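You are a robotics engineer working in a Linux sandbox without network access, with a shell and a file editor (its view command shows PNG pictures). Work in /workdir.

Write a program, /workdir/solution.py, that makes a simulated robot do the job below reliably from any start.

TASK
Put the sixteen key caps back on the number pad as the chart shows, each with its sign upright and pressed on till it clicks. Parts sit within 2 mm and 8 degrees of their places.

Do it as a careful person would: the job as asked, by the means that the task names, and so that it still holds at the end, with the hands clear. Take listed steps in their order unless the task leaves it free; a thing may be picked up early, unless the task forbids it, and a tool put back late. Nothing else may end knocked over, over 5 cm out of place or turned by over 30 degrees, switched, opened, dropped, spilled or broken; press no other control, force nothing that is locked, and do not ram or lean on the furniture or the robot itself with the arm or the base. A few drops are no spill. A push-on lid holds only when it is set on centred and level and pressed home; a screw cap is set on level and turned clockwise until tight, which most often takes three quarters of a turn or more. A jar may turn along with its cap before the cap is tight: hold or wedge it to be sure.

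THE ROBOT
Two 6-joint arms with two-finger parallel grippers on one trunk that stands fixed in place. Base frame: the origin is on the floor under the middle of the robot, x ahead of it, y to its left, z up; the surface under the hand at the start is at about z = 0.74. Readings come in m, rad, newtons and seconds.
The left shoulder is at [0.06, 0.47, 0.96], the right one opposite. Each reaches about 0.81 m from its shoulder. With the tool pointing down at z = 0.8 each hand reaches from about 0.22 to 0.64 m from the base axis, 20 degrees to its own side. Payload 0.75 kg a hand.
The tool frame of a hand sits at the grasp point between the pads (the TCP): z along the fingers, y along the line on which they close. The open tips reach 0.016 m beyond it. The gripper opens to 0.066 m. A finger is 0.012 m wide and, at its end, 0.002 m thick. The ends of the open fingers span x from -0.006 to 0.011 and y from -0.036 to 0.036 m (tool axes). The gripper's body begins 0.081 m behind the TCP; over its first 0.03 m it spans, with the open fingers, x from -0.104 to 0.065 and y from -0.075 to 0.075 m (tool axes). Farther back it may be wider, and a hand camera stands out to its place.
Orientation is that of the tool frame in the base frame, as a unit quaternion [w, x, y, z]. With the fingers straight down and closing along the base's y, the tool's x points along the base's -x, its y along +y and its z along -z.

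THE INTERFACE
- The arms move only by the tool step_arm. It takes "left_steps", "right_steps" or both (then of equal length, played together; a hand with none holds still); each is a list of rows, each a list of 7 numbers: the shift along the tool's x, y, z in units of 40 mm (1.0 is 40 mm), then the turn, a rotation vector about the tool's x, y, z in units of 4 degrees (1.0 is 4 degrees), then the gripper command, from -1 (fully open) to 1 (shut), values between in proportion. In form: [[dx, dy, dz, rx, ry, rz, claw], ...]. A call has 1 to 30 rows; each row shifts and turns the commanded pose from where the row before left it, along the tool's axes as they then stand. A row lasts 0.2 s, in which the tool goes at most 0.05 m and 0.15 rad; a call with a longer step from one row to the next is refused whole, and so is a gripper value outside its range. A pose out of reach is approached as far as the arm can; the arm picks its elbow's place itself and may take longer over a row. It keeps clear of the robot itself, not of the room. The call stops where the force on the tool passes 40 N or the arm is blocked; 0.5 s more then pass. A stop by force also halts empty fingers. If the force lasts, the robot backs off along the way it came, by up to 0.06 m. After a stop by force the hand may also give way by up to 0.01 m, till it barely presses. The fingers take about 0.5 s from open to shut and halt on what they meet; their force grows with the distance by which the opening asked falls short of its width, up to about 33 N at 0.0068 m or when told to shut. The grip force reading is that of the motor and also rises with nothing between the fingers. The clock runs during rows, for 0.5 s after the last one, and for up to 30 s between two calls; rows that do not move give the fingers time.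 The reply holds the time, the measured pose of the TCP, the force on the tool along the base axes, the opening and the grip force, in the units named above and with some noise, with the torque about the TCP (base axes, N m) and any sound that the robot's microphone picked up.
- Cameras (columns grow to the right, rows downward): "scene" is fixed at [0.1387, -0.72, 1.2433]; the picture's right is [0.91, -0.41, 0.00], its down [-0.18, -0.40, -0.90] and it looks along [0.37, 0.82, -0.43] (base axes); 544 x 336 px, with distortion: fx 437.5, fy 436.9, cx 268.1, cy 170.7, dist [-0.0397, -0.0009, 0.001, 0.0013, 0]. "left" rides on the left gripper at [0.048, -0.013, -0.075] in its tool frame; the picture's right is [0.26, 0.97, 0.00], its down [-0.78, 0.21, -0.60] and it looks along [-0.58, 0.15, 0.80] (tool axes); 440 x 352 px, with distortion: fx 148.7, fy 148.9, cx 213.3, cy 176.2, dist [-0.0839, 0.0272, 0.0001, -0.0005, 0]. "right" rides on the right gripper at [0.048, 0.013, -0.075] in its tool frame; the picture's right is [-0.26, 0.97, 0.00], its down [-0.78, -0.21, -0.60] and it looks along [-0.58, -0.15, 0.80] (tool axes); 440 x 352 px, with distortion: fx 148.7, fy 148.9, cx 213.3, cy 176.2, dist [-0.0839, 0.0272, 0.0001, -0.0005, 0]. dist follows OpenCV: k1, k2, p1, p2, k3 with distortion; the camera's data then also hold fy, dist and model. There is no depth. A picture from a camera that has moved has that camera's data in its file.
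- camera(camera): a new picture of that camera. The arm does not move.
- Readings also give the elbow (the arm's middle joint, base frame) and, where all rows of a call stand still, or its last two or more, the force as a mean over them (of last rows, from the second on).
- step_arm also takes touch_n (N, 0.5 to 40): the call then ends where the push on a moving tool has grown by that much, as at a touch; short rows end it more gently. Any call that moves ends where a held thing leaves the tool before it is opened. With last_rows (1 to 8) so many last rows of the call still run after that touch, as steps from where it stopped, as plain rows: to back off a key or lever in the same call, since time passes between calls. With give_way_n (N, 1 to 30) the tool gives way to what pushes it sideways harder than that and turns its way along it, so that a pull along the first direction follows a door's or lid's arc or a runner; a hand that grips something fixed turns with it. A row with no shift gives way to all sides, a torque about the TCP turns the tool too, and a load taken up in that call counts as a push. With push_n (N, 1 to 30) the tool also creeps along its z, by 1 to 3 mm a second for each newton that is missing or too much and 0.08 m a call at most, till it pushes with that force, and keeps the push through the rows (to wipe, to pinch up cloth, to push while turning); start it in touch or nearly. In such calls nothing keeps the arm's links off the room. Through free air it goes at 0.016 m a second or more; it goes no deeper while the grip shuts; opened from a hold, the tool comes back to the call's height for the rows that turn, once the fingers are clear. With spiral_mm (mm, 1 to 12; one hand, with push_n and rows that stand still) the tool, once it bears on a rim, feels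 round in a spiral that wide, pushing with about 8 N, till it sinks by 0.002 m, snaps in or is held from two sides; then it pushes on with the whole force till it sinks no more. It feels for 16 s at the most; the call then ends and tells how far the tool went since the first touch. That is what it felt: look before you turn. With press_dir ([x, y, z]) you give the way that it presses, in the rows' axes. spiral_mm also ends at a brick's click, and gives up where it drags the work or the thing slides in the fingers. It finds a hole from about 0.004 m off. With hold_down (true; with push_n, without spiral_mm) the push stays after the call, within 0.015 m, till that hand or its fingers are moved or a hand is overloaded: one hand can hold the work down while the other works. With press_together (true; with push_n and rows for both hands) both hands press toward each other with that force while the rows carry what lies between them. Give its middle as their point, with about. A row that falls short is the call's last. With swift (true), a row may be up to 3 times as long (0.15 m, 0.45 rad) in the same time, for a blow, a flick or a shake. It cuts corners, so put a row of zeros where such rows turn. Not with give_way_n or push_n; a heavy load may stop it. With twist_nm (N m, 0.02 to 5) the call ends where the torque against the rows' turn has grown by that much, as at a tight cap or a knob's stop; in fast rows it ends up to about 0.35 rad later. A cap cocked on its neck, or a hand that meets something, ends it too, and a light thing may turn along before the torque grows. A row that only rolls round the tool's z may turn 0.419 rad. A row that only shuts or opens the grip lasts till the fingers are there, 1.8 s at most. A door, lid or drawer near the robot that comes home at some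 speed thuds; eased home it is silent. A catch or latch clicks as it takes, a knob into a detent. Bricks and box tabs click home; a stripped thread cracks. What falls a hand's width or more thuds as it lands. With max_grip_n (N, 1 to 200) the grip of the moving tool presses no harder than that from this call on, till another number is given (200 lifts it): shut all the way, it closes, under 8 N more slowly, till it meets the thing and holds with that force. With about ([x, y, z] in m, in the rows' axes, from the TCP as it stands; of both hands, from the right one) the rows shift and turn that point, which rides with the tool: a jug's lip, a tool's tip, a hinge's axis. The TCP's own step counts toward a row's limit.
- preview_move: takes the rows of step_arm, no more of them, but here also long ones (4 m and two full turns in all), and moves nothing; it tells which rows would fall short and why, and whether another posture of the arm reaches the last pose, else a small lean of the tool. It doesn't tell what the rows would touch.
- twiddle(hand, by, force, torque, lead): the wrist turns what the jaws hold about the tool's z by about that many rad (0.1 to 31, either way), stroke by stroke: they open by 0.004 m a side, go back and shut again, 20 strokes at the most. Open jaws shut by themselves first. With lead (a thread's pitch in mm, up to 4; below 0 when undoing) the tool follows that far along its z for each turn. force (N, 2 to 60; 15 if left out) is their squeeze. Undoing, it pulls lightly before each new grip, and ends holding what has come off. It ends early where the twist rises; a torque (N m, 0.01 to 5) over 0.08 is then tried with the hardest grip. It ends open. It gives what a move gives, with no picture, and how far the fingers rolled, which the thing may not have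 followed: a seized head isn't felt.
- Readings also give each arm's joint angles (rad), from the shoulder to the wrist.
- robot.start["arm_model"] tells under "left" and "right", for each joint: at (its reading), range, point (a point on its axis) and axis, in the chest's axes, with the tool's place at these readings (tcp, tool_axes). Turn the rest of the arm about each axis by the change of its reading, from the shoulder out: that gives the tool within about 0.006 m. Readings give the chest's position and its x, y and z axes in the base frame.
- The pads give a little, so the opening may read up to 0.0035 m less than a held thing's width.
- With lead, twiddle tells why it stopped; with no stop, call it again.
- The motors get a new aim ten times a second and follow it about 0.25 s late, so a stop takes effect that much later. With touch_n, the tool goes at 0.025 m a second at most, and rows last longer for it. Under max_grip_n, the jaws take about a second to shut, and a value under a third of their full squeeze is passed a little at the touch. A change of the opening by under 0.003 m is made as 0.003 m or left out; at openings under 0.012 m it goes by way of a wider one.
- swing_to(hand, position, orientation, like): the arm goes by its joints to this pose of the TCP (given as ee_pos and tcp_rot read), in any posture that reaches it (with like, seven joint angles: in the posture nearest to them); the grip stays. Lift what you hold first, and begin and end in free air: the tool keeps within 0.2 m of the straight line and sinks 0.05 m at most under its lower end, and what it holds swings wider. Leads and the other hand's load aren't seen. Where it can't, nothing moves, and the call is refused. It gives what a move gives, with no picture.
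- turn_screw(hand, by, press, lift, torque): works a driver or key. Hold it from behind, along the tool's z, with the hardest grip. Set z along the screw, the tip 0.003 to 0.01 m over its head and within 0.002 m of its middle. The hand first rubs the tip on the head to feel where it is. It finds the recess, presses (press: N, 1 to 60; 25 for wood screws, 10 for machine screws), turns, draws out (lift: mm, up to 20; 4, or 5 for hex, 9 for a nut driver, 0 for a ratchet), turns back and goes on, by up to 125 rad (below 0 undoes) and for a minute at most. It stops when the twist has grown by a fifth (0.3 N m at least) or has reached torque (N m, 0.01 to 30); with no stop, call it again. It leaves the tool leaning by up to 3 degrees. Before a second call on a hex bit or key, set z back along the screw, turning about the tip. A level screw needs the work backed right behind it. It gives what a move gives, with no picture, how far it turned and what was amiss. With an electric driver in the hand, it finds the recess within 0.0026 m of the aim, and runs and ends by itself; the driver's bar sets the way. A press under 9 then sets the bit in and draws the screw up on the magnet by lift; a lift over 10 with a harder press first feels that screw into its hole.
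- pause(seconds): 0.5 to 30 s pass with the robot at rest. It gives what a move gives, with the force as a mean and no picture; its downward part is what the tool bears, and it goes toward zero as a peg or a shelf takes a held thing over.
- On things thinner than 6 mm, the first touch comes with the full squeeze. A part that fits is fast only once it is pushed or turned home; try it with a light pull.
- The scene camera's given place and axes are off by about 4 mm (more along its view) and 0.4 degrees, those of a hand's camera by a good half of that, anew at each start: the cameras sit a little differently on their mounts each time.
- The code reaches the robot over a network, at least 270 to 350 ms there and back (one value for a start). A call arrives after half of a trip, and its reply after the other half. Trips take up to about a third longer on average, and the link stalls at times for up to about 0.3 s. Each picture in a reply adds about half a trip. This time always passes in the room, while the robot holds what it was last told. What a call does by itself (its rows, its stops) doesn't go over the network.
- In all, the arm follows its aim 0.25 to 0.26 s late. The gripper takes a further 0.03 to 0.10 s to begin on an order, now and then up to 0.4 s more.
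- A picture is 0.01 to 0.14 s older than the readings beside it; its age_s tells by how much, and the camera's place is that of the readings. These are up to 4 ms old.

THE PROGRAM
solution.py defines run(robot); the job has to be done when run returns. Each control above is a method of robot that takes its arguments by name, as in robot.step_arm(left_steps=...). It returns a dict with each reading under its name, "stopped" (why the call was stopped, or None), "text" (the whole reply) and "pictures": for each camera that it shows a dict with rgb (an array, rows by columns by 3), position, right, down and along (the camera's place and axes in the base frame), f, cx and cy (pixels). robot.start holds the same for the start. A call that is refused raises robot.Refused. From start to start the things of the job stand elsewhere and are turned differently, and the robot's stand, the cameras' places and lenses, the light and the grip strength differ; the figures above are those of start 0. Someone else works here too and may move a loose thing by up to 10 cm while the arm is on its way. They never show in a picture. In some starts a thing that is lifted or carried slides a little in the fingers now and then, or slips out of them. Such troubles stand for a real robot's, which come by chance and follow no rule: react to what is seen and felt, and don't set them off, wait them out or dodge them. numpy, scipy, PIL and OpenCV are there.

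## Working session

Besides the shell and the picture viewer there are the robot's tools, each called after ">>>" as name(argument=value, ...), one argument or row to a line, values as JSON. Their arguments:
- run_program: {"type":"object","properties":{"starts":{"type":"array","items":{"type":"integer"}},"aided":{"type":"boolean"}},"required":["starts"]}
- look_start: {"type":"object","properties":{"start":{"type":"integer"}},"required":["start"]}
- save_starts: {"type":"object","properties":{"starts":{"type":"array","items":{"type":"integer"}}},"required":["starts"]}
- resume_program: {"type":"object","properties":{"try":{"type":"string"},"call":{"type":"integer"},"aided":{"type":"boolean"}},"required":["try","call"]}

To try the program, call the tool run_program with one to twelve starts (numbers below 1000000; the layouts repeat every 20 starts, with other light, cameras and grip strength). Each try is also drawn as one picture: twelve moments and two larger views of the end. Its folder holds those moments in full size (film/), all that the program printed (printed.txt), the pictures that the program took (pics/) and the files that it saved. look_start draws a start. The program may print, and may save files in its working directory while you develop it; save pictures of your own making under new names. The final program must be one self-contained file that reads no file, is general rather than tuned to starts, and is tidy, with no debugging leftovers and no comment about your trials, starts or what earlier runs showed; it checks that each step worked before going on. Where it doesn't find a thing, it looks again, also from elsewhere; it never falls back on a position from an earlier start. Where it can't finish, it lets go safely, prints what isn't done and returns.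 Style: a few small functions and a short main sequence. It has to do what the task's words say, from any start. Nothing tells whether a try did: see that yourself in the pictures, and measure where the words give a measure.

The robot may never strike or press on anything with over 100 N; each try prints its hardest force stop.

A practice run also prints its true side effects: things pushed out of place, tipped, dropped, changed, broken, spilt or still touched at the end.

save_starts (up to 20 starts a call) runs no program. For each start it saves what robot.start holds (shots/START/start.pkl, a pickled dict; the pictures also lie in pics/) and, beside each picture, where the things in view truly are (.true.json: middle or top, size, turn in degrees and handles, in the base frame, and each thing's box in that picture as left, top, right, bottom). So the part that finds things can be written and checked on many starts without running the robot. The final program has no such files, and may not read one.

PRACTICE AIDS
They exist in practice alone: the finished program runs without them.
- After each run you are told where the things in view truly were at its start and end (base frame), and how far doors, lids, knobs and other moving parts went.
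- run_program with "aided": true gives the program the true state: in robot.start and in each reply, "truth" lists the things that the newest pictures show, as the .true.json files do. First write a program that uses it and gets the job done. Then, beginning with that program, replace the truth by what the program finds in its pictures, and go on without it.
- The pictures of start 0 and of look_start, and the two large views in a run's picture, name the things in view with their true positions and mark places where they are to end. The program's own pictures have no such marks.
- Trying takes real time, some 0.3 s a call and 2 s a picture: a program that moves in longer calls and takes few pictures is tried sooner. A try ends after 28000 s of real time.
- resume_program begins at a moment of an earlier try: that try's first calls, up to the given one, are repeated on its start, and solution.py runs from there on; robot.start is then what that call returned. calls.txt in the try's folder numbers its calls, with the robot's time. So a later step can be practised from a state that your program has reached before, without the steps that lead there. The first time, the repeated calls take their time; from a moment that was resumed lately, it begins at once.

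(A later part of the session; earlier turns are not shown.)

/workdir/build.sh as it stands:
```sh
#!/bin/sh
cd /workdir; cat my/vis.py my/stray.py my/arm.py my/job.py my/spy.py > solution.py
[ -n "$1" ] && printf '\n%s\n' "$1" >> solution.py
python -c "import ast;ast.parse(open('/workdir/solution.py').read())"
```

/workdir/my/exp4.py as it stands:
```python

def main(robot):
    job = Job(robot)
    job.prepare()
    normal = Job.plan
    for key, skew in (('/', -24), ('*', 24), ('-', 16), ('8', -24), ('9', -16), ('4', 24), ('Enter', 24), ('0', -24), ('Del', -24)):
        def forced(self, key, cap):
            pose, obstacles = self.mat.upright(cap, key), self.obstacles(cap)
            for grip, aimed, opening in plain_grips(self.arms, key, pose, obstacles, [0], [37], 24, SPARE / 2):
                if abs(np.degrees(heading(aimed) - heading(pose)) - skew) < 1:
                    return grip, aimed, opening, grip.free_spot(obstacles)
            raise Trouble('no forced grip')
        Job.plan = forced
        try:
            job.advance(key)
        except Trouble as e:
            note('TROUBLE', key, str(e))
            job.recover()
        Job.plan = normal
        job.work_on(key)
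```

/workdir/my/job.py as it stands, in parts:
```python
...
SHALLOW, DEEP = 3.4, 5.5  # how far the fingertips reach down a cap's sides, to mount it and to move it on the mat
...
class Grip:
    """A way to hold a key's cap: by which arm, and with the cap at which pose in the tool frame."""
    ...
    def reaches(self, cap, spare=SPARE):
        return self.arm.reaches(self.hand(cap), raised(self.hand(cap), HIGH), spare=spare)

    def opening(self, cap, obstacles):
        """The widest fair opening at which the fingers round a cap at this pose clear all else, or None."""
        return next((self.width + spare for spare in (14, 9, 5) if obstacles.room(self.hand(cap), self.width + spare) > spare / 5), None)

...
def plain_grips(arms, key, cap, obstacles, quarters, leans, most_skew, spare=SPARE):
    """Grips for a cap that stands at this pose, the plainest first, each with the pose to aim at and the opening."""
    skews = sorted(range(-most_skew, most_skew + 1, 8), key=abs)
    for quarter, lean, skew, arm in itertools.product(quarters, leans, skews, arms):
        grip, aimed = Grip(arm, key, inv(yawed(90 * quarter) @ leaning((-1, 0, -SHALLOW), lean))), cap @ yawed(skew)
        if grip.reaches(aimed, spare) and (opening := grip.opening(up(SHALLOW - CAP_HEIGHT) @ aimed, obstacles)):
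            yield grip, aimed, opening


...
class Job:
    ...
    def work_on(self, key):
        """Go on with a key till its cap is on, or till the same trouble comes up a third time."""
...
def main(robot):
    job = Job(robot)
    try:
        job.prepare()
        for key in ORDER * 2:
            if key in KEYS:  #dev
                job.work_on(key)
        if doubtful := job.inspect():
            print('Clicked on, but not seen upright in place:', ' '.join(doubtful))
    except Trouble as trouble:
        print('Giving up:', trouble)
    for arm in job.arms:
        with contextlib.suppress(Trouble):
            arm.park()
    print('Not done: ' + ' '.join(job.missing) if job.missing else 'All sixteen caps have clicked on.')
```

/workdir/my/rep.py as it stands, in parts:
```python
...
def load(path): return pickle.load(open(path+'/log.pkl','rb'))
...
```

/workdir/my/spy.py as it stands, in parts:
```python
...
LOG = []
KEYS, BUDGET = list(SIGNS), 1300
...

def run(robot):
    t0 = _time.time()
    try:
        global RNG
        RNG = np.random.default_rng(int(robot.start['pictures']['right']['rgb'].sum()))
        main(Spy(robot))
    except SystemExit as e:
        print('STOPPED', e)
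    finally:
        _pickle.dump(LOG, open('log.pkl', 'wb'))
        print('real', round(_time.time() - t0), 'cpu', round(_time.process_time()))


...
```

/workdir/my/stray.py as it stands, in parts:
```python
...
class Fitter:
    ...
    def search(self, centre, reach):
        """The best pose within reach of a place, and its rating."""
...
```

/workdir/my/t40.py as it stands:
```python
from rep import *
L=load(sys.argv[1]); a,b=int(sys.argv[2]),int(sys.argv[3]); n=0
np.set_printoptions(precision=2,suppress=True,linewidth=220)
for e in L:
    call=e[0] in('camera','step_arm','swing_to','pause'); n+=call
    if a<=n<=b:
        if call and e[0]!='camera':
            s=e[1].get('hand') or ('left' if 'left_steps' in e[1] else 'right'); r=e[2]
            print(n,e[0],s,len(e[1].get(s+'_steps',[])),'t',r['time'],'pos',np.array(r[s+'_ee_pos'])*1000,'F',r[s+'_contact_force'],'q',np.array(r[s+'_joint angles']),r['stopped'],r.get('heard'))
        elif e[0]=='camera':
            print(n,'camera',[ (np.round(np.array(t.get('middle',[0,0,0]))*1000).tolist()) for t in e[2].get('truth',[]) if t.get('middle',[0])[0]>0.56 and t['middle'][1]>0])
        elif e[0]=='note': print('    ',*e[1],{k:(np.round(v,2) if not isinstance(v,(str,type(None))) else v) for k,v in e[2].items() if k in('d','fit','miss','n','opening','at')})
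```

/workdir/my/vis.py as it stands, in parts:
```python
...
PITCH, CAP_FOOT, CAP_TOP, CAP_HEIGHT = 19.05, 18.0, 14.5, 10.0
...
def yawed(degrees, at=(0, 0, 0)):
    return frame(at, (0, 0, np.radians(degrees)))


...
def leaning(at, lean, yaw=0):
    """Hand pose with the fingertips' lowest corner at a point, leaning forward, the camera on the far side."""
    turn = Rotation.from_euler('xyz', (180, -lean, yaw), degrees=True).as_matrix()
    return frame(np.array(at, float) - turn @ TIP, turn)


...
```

```bash
cd /workdir; cut -c1-230 runs/031_start36/notes.txt; cat runs/031_start36/printed.txt
```

```text
[3] fingers d=[-2.86  0.48  1.11  0.12 -0.03 -0.13] fit=1.0
[3] pad w=[529.6  -45.09 754.72  -2.12  -2.85   3.19] fit=0.9
[6] fingers d=[-0.04 -0.93 -0.35 -0.07 -0.04  0.16] fit=1.0
[6] pad w=[524.18 -49.59 747.81   0.66  -1.23  -1.1 ] fit=0.95
[9] survey -100 -130 2 * 6 1 7 3 6
[11] survey -35 -140 2 * 6 1 7 3 Enter 4 8
[14] survey -100 130 2 * 6 1 7 3 Enter 4 8 9 0 + 5 14
[16] survey -35 140 2 * 6 1 7 3 Enter 4 8 9 0 + 5 Del / - 16
[18] cap / d=[-0.22 -0.06  0.    0.    0.    0.35] at=[ 62.2  142.51  10.     0.     0.    -3.41] fit=0.78 score=[0.98 0.17 0.98 0.17] arm=left spot=[-85.  25.  10.   0.   0.   0.]
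[20] shut opening=16.0 before=[0.99 0.41 1.16] tip=[1.21 0.2  1.21] width=18.0
[22] down at=[ 2.98  0.46 -0.32 -0.49 -0.2   0.31] F=1.7 opening=15.2
[29] cap / d=[ 0.33 -0.15  0.    0.    0.   -0.05] at=[-86.    25.24  10.     0.     0.     3.83] fit=0.93 score=[0.98 0.13 0.98 0.13] arm=right spot=None
[30] touch tip=[-86.67  25.08  -0.91] F=4.9
[32] shut opening=14.5 before=[-0.61 -1.42  0.27] tip=[ 0.08 -0.13  1.38] width=18.0
[35] shut opening=14.5 before=[-0.73  0.   -0.3 ] tip=[-0.43  0.5   0.1 ] width=18.0
[37] held ahead=1.22 score=0.8799999952316284 opening=14.5
[40] held ahead=-0.11 score=0.8600000143051147 opening=14.0
[41] land / at=[-0.11  0.65 32.95] F=0.8
[43] pressed / at=[-0.75 -0.82 29.85] F=1.0 clicked=True
[47] seated / d=[-0.16 -0.03  0.01  0.   -0.01  0.81] fit=0.91 score=[0.97 0.13 0.97 0.13]
[47] TROUBLE * no forced grip
[49] cap * d=[0.46 0.1  0.   0.   0.   0.34] at=[   0.37 -141.76   10.      0.      0.      4.7 ] fit=0.91 score=[0.96 0.55 0.21 0.55] arm=right spot=None
[50] touch tip=[  -0.01 -140.57    0.91] F=8.0
[57] shut opening=15.2 before=[-0.31 -0.87 -0.2 ] tip=[-0.36 -1.44 -0.31] width=18.0
[59] held ahead=0.22 score=0.9100000262260437 opening=15.2
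[62] held ahead=0.11 score=0.9100000262260437 opening=14.3
[63] land * at=[ 1.76  0.74 32.69] F=3.9
[65] pressed * at=[-0.64 -0.42 28.84] F=-1.8 clicked=True
[69] seated * d=[-0.29 -0.03 -0.   -0.    0.    1.76] fit=0.91 score=[0.98 0.57 0.22 0.58]
[71] cap - d=[ 0.35  1.44  0.    0.    0.   -0.26] at=[-67.09  88.37  10.     0.     0.    12.79] fit=0.85 score=[0.84 0.75 0.56 0.73] arm=right spot=[-85.  25.  10.   0.   0.   0.]
[73] shut opening=16.3 before=[ 1.48 -0.57 -0.55] tip=[2.07 0.19 0.31] width=18.0
[75] down at=[ 2.54 -0.74 -0.64  0.22 -0.27 -0.21] F=5.2 opening=16.3
[81] cap - d=[ 0.25 -0.28  0.    0.    0.   -0.71] at=[-81.27  24.83  10.     0.     0.    -3.68] fit=0.91 score=[0.89 0.82 0.73 0.83] arm=right spot=None
[82] touch tip=[-84.25  25.47  -0.66] F=7.9
[89] shut opening=14.5 before=[0.47 0.56 0.04] tip=[1.05 0.23 0.63] width=18.0
[91] held ahead=0.22 score=0.699999988079071 opening=14.5
[94] held ahead=-0.11 score=0.6499999761581421 opening=14.0
[95] land - at=[ 0.42  3.35 39.79] F=8.0
[99] held ahead=0.0 score=0.5799999833106995 opening=14.0
[100] land - at=[-0.93  0.   30.86] F=1.1
[102] pressed - at=[-1.    0.05 29.82] F=-1.8 clicked=True
[106] seated - d=[-0.05  0.3   0.02  0.01  0.01  0.47] fit=0.91 score=[0.93 0.81 0.8  0.92]
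[109] cap 8 d=[-0.03  0.39  0.    0.    0.   -0.1 ] at=[  2.34 193.73  10.     0.     0.     4.38] fit=1.0 score=[0.95 0.38 0.89 0.38] arm=left spot=[-85.  25.  10.   0.   0.   0.]
[113] shut opening=16.5 before=[ 0.06  1.25 -0.51] tip=[-0.49 -0.19  0.01] width=18.0
[115] down at=[ 1.15 -1.95 -1.67 -0.46 -0.13  0.02] F=1.0 opening=16.5
[122] cap 8 d=[ 0.39 -0.02  0.    0.    0.   -0.57] at=[-82.65  23.87  10.     0.     0.     1.95] fit=0.91 score=[0.94 0.36 0.9  0.36] arm=right spot=None
[123] touch tip=[-83.01  24.95  -0.69] F=5.0
[131] shut opening=14.7 before=[ 0.49  0.95 -0.6 ] tip=[ 0.63  2.08 -0.04] width=18.0
[133] held ahead=1.33 score=0.8899999856948853 opening=14.7
[136] held ahead=-0.11 score=0.8899999856948853 opening=14.3
[137] land 8 at=[-0.42 -0.32 31.46] F=2.0
[139] pressed 8 at=[-0.1  -0.04 29.09] F=-0.2 clicked=True
[143] seated 8 d=[-0.19 -0.15  0.01  0.01 -0.01 -0.37] fit=0.78 score=[0.95 0.32 0.88 0.32]
[146] cap 9 d=[0.8  0.98 0.   0.   0.   1.06] at=[ 1.13 92.73 10.    0.    0.   -1.51] fit=0.83 score=[0.9  0.28 0.72 0.26] arm=left spot=[-85.  25.  10.   0.   0.   0.]
[149] shut opening=16.5 before=[-0.3   0.78 -1.64] tip=[ 0.35  1.1  -0.89] width=18.0
[151] down at=[-0.51 -2.57 -0.46 -0.46 -0.22 -0.  ] F=3.7 opening=16.5
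[158] cap 9 d=[ 0.72  0.04  0.    0.    0.   -0.12] at=[-85.04  22.48  10.     0.     0.     3.14] fit=0.82 score=[0.94 0.32 0.77 0.32] arm=right spot=None
[159] touch tip=[-86.47  22.97  -0.55] F=5.6
[161] shut opening=14.5 before=[-0.49 -0.08  0.45] tip=[-0.37 -0.45  0.79] width=18.0
[163] held ahead=-0.56 score=0.9100000262260437 opening=14.5
[166] held ahead=0.0 score=0.8999999761581421 opening=13.8
[167] land 9 at=[-1.09  1.25 34.36] F=3.0
[169] pressed 9 at=[-0.46 -0.33 31.04] F=-1.6 clicked=True
[173] seated 9 d=[-0.1  -0.04  0.02  0.02 -0.01  0.65] fit=0.97 score=[0.94 0.25 0.73 0.27]
[175] cap 4 d=[0.38 0.34 0.   0.   0.   0.56] at=[  67.07 -140.64   10.      0.      0.    -10.29] fit=0.97 score=[0.91 0.53 0.38 0.45] arm=right spot=[-85.  25.  10.   0.   0.   0.]
[177] shut opening=16.0 before=[-0.22  1.66  1.62] tip=[0.14 1.45 1.99] width=18.0
[179] down at=[ 1.43 -0.9  -2.73 -0.04 -0.13 -0.08] F=1.7 opening=16.0
[185] cap 4 d=[ 0.18  0.06  0.    0.    0.   -1.29] at=[-83.73  25.36  10.     0.     0.    -5.73] fit=0.91 score=[0.91 0.48 0.36 0.44] arm=right spot=None
[186] touch tip=[-84.61  28.47  -0.25] F=2.6
[189] shut opening=14.7 before=[0.31 0.24 0.13] tip=[0.84 0.58 0.15] width=18.0
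[191] held ahead=1.11 score=0.8500000238418579 opening=14.7
[194] held ahead=-0.11 score=0.8500000238418579 opening=14.0
[195] land 4 at=[-0.08  0.51 32.45] F=3.2
[197] pressed 4 at=[-0.25  0.19 29.49] F=-1.6 clicked=True
[201] forget at=[  2.48 -92.03] fit=0.02
[201] seated 4 d=[ 0.21  0.08  0.03 -0.01 -0.05  1.82] fit=0.91 score=[0.91 0.51 0.4  0.42]
[203] cap Enter d=[-0.3  -0.02  0.    0.    0.   -0.03] at=[ 66.52 -91.64  10.     0.     0.    -6.54] fit=0.93 score=[ 0.93 -1.    0.84 -1.  ] arm=right spot=[-85.  -0.  10.   0.   0.   0.]
[205] shut opening=16.3 before=[ 2.29 -1.1  -0.1 ] tip=[ 3.48 -1.    0.84] width=18.0
[207] down at=[ 1.76  0.54 -1.15  0.26 -0.08 -0.19] F=2.5 opening=16.3
[213] cap Enter d=[-0.12  0.11  0.    0.    0.   -0.51] at=[-82.47   1.86  10.     0.     0.    -5.65] fit=0.91 score=[ 0.89 -1.    0.8  -1.  ] arm=right spot=None
[214] touch tip=[-82.84   4.26   0.93] F=5.3
[217] shut opening=14.7 before=[0.79 0.83 0.09] tip=[1.66 1.38 0.41] width=18.0
[219] held ahead=0.89 score=0.699999988079071 opening=14.7
[222] held ahead=0.11 score=0.6899999976158142 opening=14.0
[223] land Enter at=[-0.35 -0.06 32.83] F=2.3
[225] pressed Enter at=[-0.3  -0.64 30.18] F=-2.3 clicked=True
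[229] seated Enter d=[ 0.2   0.42  0.06  0.06 -0.   -0.02] fit=0.75 score=[ 0.9  -1.    0.79 -1.  ]
[232] cap 0 d=[-0.2   0.82  0.    0.    0.   -0.45] at=[ -1.89 146.56  10.     0.     0.    -0.52] fit=0.88 score=[ 0.94 -1.    0.94 -1.  ] arm=left spot=[-85.  25.  10.   0.   0.   0.]
[235] shut opening=0.8 before=[-1.05  0.8  -1.65] tip=[-1.55  0.77 -1.29] width=37.05
[235] TROUBLE 0 the fingers do not hold the cap
[250] cap 0 d=[-0.16 -0.26  0.    0.    0.   -0.36] at=[ 21.31 136.38  10.     0.     0.    40.2 ] fit=0.7 score=[ 0.95 -1.    0.95 -1.  ] arm=left spot=[-85.  25.  10.  -0.   0.  -0.]
[252] shut opening=16.0 before=[0.76 0.27 0.45] tip=[0.46 0.82 0.23] width=18.0
[254] down at=[-0.22 -0.54 -0.65  0.01 -0.29 -0.32] F=4.3 opening=16.0
[263] cap 0 d=[ 0.15 -0.43  0.    0.    0.    0.59] at=[-85.77  23.97  10.     0.     0.    -0.46] fit=0.91 score=[ 0.94 -1.    0.94 -1.  ] arm=right spot=None
[264] touch tip=[-86.44  25.93   0.15] F=6.2
[270] shut opening=33.8 before=[ 0.43  0.97 -0.55] tip=[ 0.24  1.82 -0.08] width=37.05
[272] held ahead=-0.11 score=0.9399999976158142 opening=33.8
[275] held ahead=-0.11 score=0.8999999761581421 opening=33.0
[276] land 0 at=[-0.14 -0.26 32.48] F=2.1
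[278] pressed 0 at=[ 0.03  0.3  30.4 ] F=-0.9 clicked=True
[282] seated 0 d=[ 0.3   0.59  0.05  0.   -0.08 -0.25] fit=0.92 score=[ 0.93 -1.    0.93 -1.  ]
[285] cap Del d=[-0.31 -0.09  0.    0.    0.   -0.11] at=[64.31 93.26 10.    0.    0.   -1.79] fit=0.89 score=[0.79 0.03 0.63 0.01] arm=left spot=[-85.  25.  10.   0.   0.   0.]
[289] shut opening=16.3 before=[-0.63 -0.51 -0.29] tip=[0.11 0.27 1.01] width=18.0
[291] down at=[ 0.78 -0.17 -0.63 -0.05 -0.11  0.24] F=4.6 opening=16.3
[298] cap Del d=[ 0.11  0.14  0.    0.    0.   -0.61] at=[-87.4   24.76  10.     0.     0.    -6.46] fit=0.84 score=[0.84 0.02 0.54 0.01] arm=right spot=None
[299] touch tip=[-88.54  26.15   1.  ] F=5.8
[306] shut opening=14.5 before=[0.09 0.43 0.31] tip=[0.21 0.85 0.63] width=18.0
[308] held ahead=0.56 score=0.7599999904632568 opening=14.5
[311] held ahead=-0.11 score=0.7799999713897705 opening=14.0
[312] land Del at=[-0.4   0.44 33.35] F=1.9
[314] pressed Del at=[-0.11  0.1  30.68] F=-1.3 clicked=True
[318] seated Del d=[-0.09 -2.65  0.01  0.01  0.    1.66] fit=0.5 score=[ 0.4  -0.06  0.25 -0.01]
real 832 cpu 46
```

```bash
cd /workdir/my; python t40.py ../runs/031_start36 309 320 | cut -c1-260; echo; python t40.py ../runs/031_start32 318 330 | cut -c1-260; ls ../runs/031_start36/pics | tail -8; ls ../runs/031_start36/film
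```

```text
309 step_arm right 6 t 558.8 pos [473.6 -56.6 795. ] F [1.3, 1.9, 1.3] q [ 0.93  0.82  0.    1.3  -0.66  0.79 -1.87] None None
     go right {'miss': array([0.84, 1.61, 1.98])}
310 step_arm right 2 t 560.0 pos [474.  -56.5 794.5] F [2.4, 3.6, 0.7] q [ 0.93  0.82  0.    1.3  -0.67  0.78 -1.86] None None
311 camera []
     pad {'d': array([ 0.18, -0.04,  0.73,  0.17, -0.02, -0.08]), 'fit': np.float64(0.88), 'n': np.int64(545)}
     held {'opening': np.float64(14.0)}
312 step_arm right 1 t 561.7 pos [474.  -54.7 793.2] F [-1.7, -3.4, 1.9] q [ 0.93  0.83  0.    1.3  -0.67  0.77 -1.85] None None
     land Del {'at': array([-0.4 ,  0.44, 33.35])}
313 step_arm right 2 t 568.3 pos [473.  -54.7 789.9] F [-0.3, 0.0, 0.1] q [ 0.94  0.81  0.    1.36 -0.76  0.7  -1.76] stopped in row 2 (right hand): it sank and bears again, or is held from two sides; the commanded pose is now the measured one snap
314 swing_to right 0 t 569.3 pos [473.1 -54.5 790.1] F [1.4, 1.8, -1.3] q [ 0.94  0.81  0.    1.36 -0.76  0.7  -1.76] None None
     pressed Del {'at': array([-0.11,  0.1 , 30.68])}
315 step_arm right 2 t 571.0 pos [473.1 -53.5 790.4] F [1.7, 2.4, -1.6] q [ 0.94  0.81  0.    1.36 -0.76  0.69 -1.75] None None
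316 step_arm right 4 t 572.6 pos [462.2 -60.2 799.3] F [4.5, 4.5, -6.3] q [ 0.95  0.77  0.    1.41 -0.76  0.72 -1.74] None None
     go right {'miss': array([-3.7 ,  6.43,  7.09])}
317 step_arm right 2 t 574.0 pos [462.1 -60.  800.6] F [-0.3, -0.2, -0.3] q [ 0.95  0.77  0.    1.41 -0.76  0.72 -1.74] None None
318 camera []
     pad {'d': array([-13.36,  -9.37,   3.18,  -0.42,   2.54,   4.3 ]), 'fit': np.float64(0.79), 'n': np.int64(566)}
     seated Del {'d': array([-0.09, -2.65,  0.01,  0.01,  0.  ,  1.66]), 'fit': np.float64(0.5)}

318 step_arm right 6 t 619.9 pos [466.3 -46.  799.7] F [1.0, 0.4, 1.1] q [ 0.94  0.8   0.    1.32 -0.64  0.74 -1.9 ] None None
     go right {'miss': array([ 0.63, -0.51,  1.08])}
319 step_arm right 2 t 621.2 pos [466.4 -46.  799.6] F [-0.9, -1.5, -0.1] q [ 0.94  0.8   0.    1.32 -0.64  0.74 -1.9 ] None None
320 camera []
     pad {'d': array([-0.49, -0.26,  0.11, -0.02,  0.57, -0.03]), 'fit': np.float64(0.91), 'n': np.int64(528)}
     held {'opening': np.float64(13.6)}
321 step_arm right 1 t 623.0 pos [466.7 -45.9 796. ] F [-4.6, -5.9, 2.2] q [ 0.94  0.81  0.    1.32 -0.65  0.74 -1.89] None None
     land Del {'at': array([ 0.16,  0.8 , 33.02])}
322 step_arm right 2 t 630.4 pos [464.1 -46.2 792.3] F [-0.8, 0.6, 2.7] q [ 0.95  0.8   0.    1.38 -0.73  0.67 -1.8 ] stopped in row 2 (right hand): it sank and bears again, or is held from two sides; the commanded pose is now the measured one snap
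323 swing_to right 0 t 631.4 pos [464.1 -46.2 792.3] F [0.4, 0.8, -0.2] q [ 0.95  0.8   0.    1.38 -0.73  0.67 -1.8 ] None None
     pressed Del {'at': array([-0.89,  0.13, 29.81])}
324 step_arm right 2 t 633.2 pos [464.1 -46.1 792.5] F [-0.1, -0.3, 0.2] q [ 0.95  0.8   0.    1.38 -0.73  0.67 -1.8 ] None None
325 step_arm right 4 t 635.0 pos [449.7 -47.1 808. ] F [0.5, 0.6, -3.3] q [ 0.98  0.74  0.    1.42 -0.72  0.7  -1.79] None None
     go right {'miss': array([-0.38,  0.79,  1.07])}
326 step_arm right 2 t 636.5 pos [449.6 -45.5 809.6] F [1.2, -0.2, -1.2] q [ 0.98  0.74  0.    1.42 -0.72  0.69 -1.79] None None
327 camera []
     pad {'d': array([-0.4 ,  0.14,  0.17, -0.  ,  0.18,  0.11]), 'fit': np.float64(0.94), 'n': np.int64(564)}
     seated Del {'d': array([-0.09, -0.02,  0.02,  0.02, -0.03,  1.58]), 'fit': np.float64(1.0)}
343_right.json
343_right.png
353_right.json
353_right.png
357_right.json
357_right.png
364_right.json
364_right.png
00_0s.png
01_26s.png
02_58s.png
03_80s.png
04_106s.png
05_139s.png
06_183s.png
07_230s.png
08_289s.png
09_362s.png
10_478s.png
11_575s.png
```

```bash
cd /workdir/runs/031_start36; python -c "
import cv2,numpy as np
a=cv2.imread('pics/357_right.png'); b=cv2.imread('pics/364_right.png')
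cv2.imwrite('/workdir/my/a.png',cv2.resize(np.hstack([a,b]),None,fx=2,fy=2,interpolation=cv2.INTER_CUBIC))"
```

```text
(no output)
```

View /workdir/my/a.png

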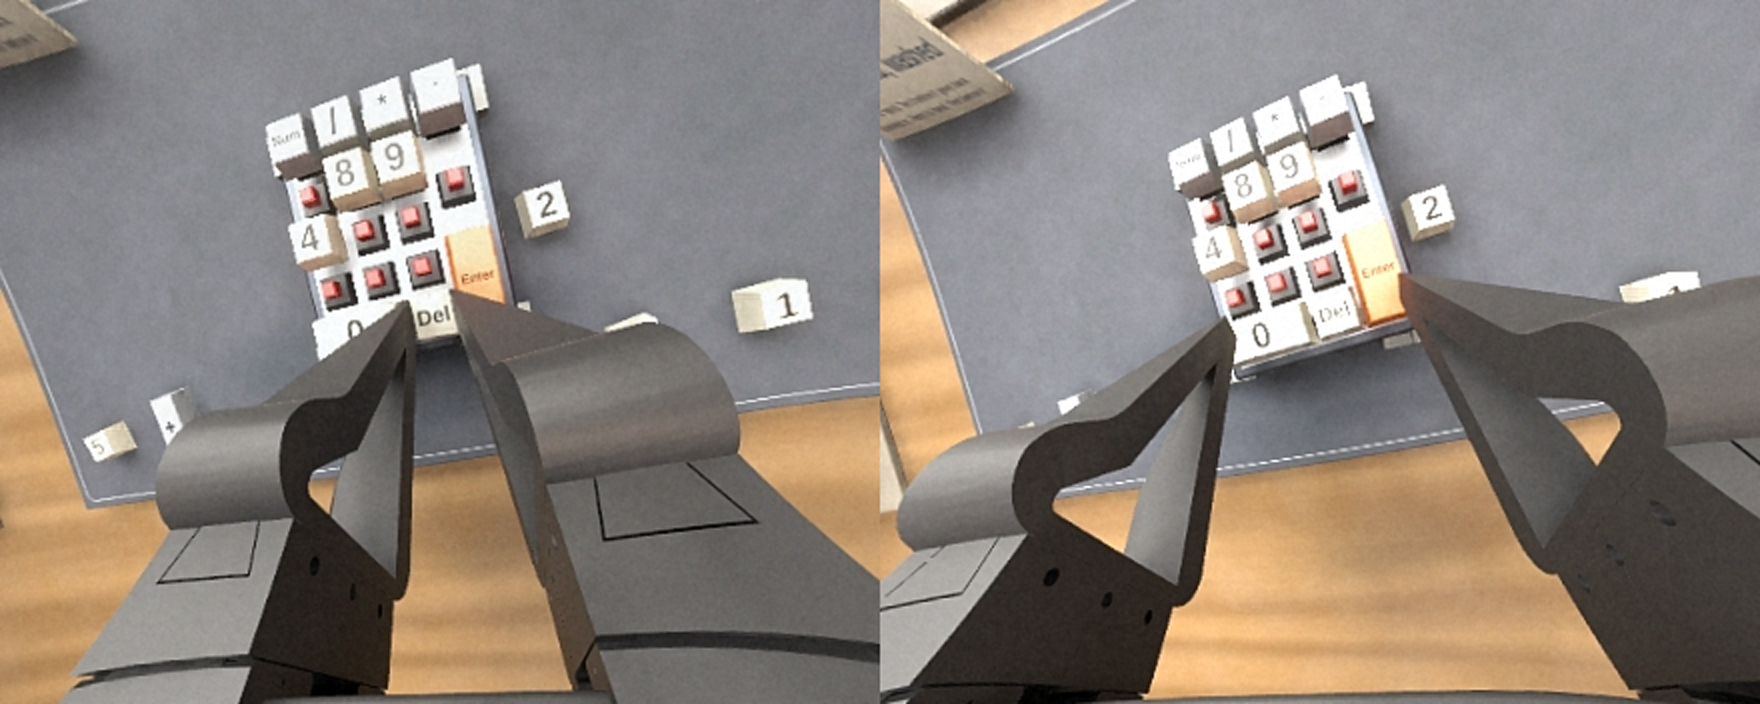

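```bash
cd /workdir/my; python - <<'E'
s=open('job.py').read()
old='''    """Grips for a cap that stands at this pose, the plainest first, each with the pose to aim at and the opening."""
    skews = sorted(range(-most_skew, most_skew + 1, 8), key=abs)
    for quarter, lean, skew, arm in itertools.product(quarters, leans, skews, arms):
        grip, aimed = Grip(arm, key, inv(yawed(90 * quarter) @ leaning((-1, 0, -SHALLOW), lean))), cap @ yawed(skew)
        if grip.reaches(aimed, spare) and (opening'''
new='''    """Grips for a cap that stands at this pose, the plainest first, each with the pose to aim at and the opening."""
    skews = sorted(range(-most_skew, most_skew + 1, 8), key=abs)
    for quarter, lean, skew, arm in itertools.product(quarters, leans, skews, arms):
        grip, aimed = Grip(arm, key, inv(yawed(90 * quarter) @ leaning((-1, 0, -SHALLOW), lean))), cap @ yawed(skew)
        holds = grip.width < PITCH or abs(skew) <= 8  # a long cap slides out if it is squeezed end to end and askew
        if holds and grip.reaches(aimed, spare) and (opening'''
assert old in s
open('job.py','w').write(s.replace(old,new))
E
cat > t49.py <<'E'
from rep import *
rows=[]
for path in sys.argv[1:]:
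    L=load(path); st=None; F=None
    for e in L:
        if e[0]=='step_arm': F=e[2]['right_contact_force']
        if e[0]=='note':
            if e[1][0]=='pressed' and e[2]['clicked']: st=[e[1][1]]
            elif st and len(st)==1 and e[1][0]=='go': st+= [norm(e[2]['miss']),F[2]]
            elif st and len(st)==3 and e[1][0]=='pad': rows.append((path[-11:],*st,norm(e[2]['d'][:3]),abs(e[2]['d'][3:]).max())); st=None
A=np.array([r[2:] for r in rows]); print(len(A)); print(np.percentile(A,[1,50,90,99,100],axis=0))
for r in sorted(rows,key=lambda r:-r[4])[:6]: print(r[:2],np.round(r[2:],2))
for r in sorted(rows,key=lambda r:-r[2])[:6]: print(r[:2],np.round(r[2:],2))
E
python t49.py ../runs/02[678]_start*
```

```text
199
[[ 0.45 -3.71  0.08  0.07]
 [ 1.96 -2.6   0.49  0.38]
 [ 3.45 -1.98  0.79  0.61]
 [ 4.48  0.7   1.09  0.87]
 [ 5.96  1.1   1.32  0.9 ]]
('/026_start5', '0') [1.6  0.6  1.32 0.35]
('028_start31', '0') [1.9  0.4  1.15 0.24]
('028_start27', '0') [2.73 0.7  1.09 0.17]
('027_start22', '0') [2.2  0.8  1.08 0.1 ]
('028_start30', '0') [0.87 0.1  0.95 0.4 ]
('/026_start8', '/') [ 1.73 -3.    0.94  0.23]
('028_start28', '*') [ 5.96 -2.6   0.59  0.42]
('/026_start8', '9') [ 5.9  -2.8   0.28  0.27]
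('/026_start4', '4') [ 4.45 -2.5   0.69  0.34]
('/026_start4', '1') [ 4.35 -2.8   0.3   0.3 ]
('/026_start3', 'Enter') [ 4.29 -2.6   0.34  0.37]
('027_start22', 'Enter') [ 4.27 -2.2   0.49  0.07]
```

```bash
cd /workdir; cat > final.py <<'E'
import re, ast
src = ''.join(open(f'/workdir/my/{n}.py').read() for n in ('vis', 'stray', 'arm', 'job'))
src = src.replace("            if key in KEYS:  #dev\n                job.work_on(key)\n", "            job.work_on(key)\n")
src = ''.join(line for line in src.splitlines(True) if not line.rstrip().endswith('#dev'))
src = src.replace('def main(robot):', 'def run(robot):')
assert not re.search(r'\bnote\(|LOG|maybe_drop|#dev|KEYS|deg\(', src)
ast.parse(src)
open('/workdir/final_solution.py', 'w').write(src)
print(len(src.splitlines()), 'lines')
E
python final.py; python -m pyflakes final_solution.py 2>&1 | head; ./build.sh
```

```text
1284 lines
python3.13: No module named pyflakes
```

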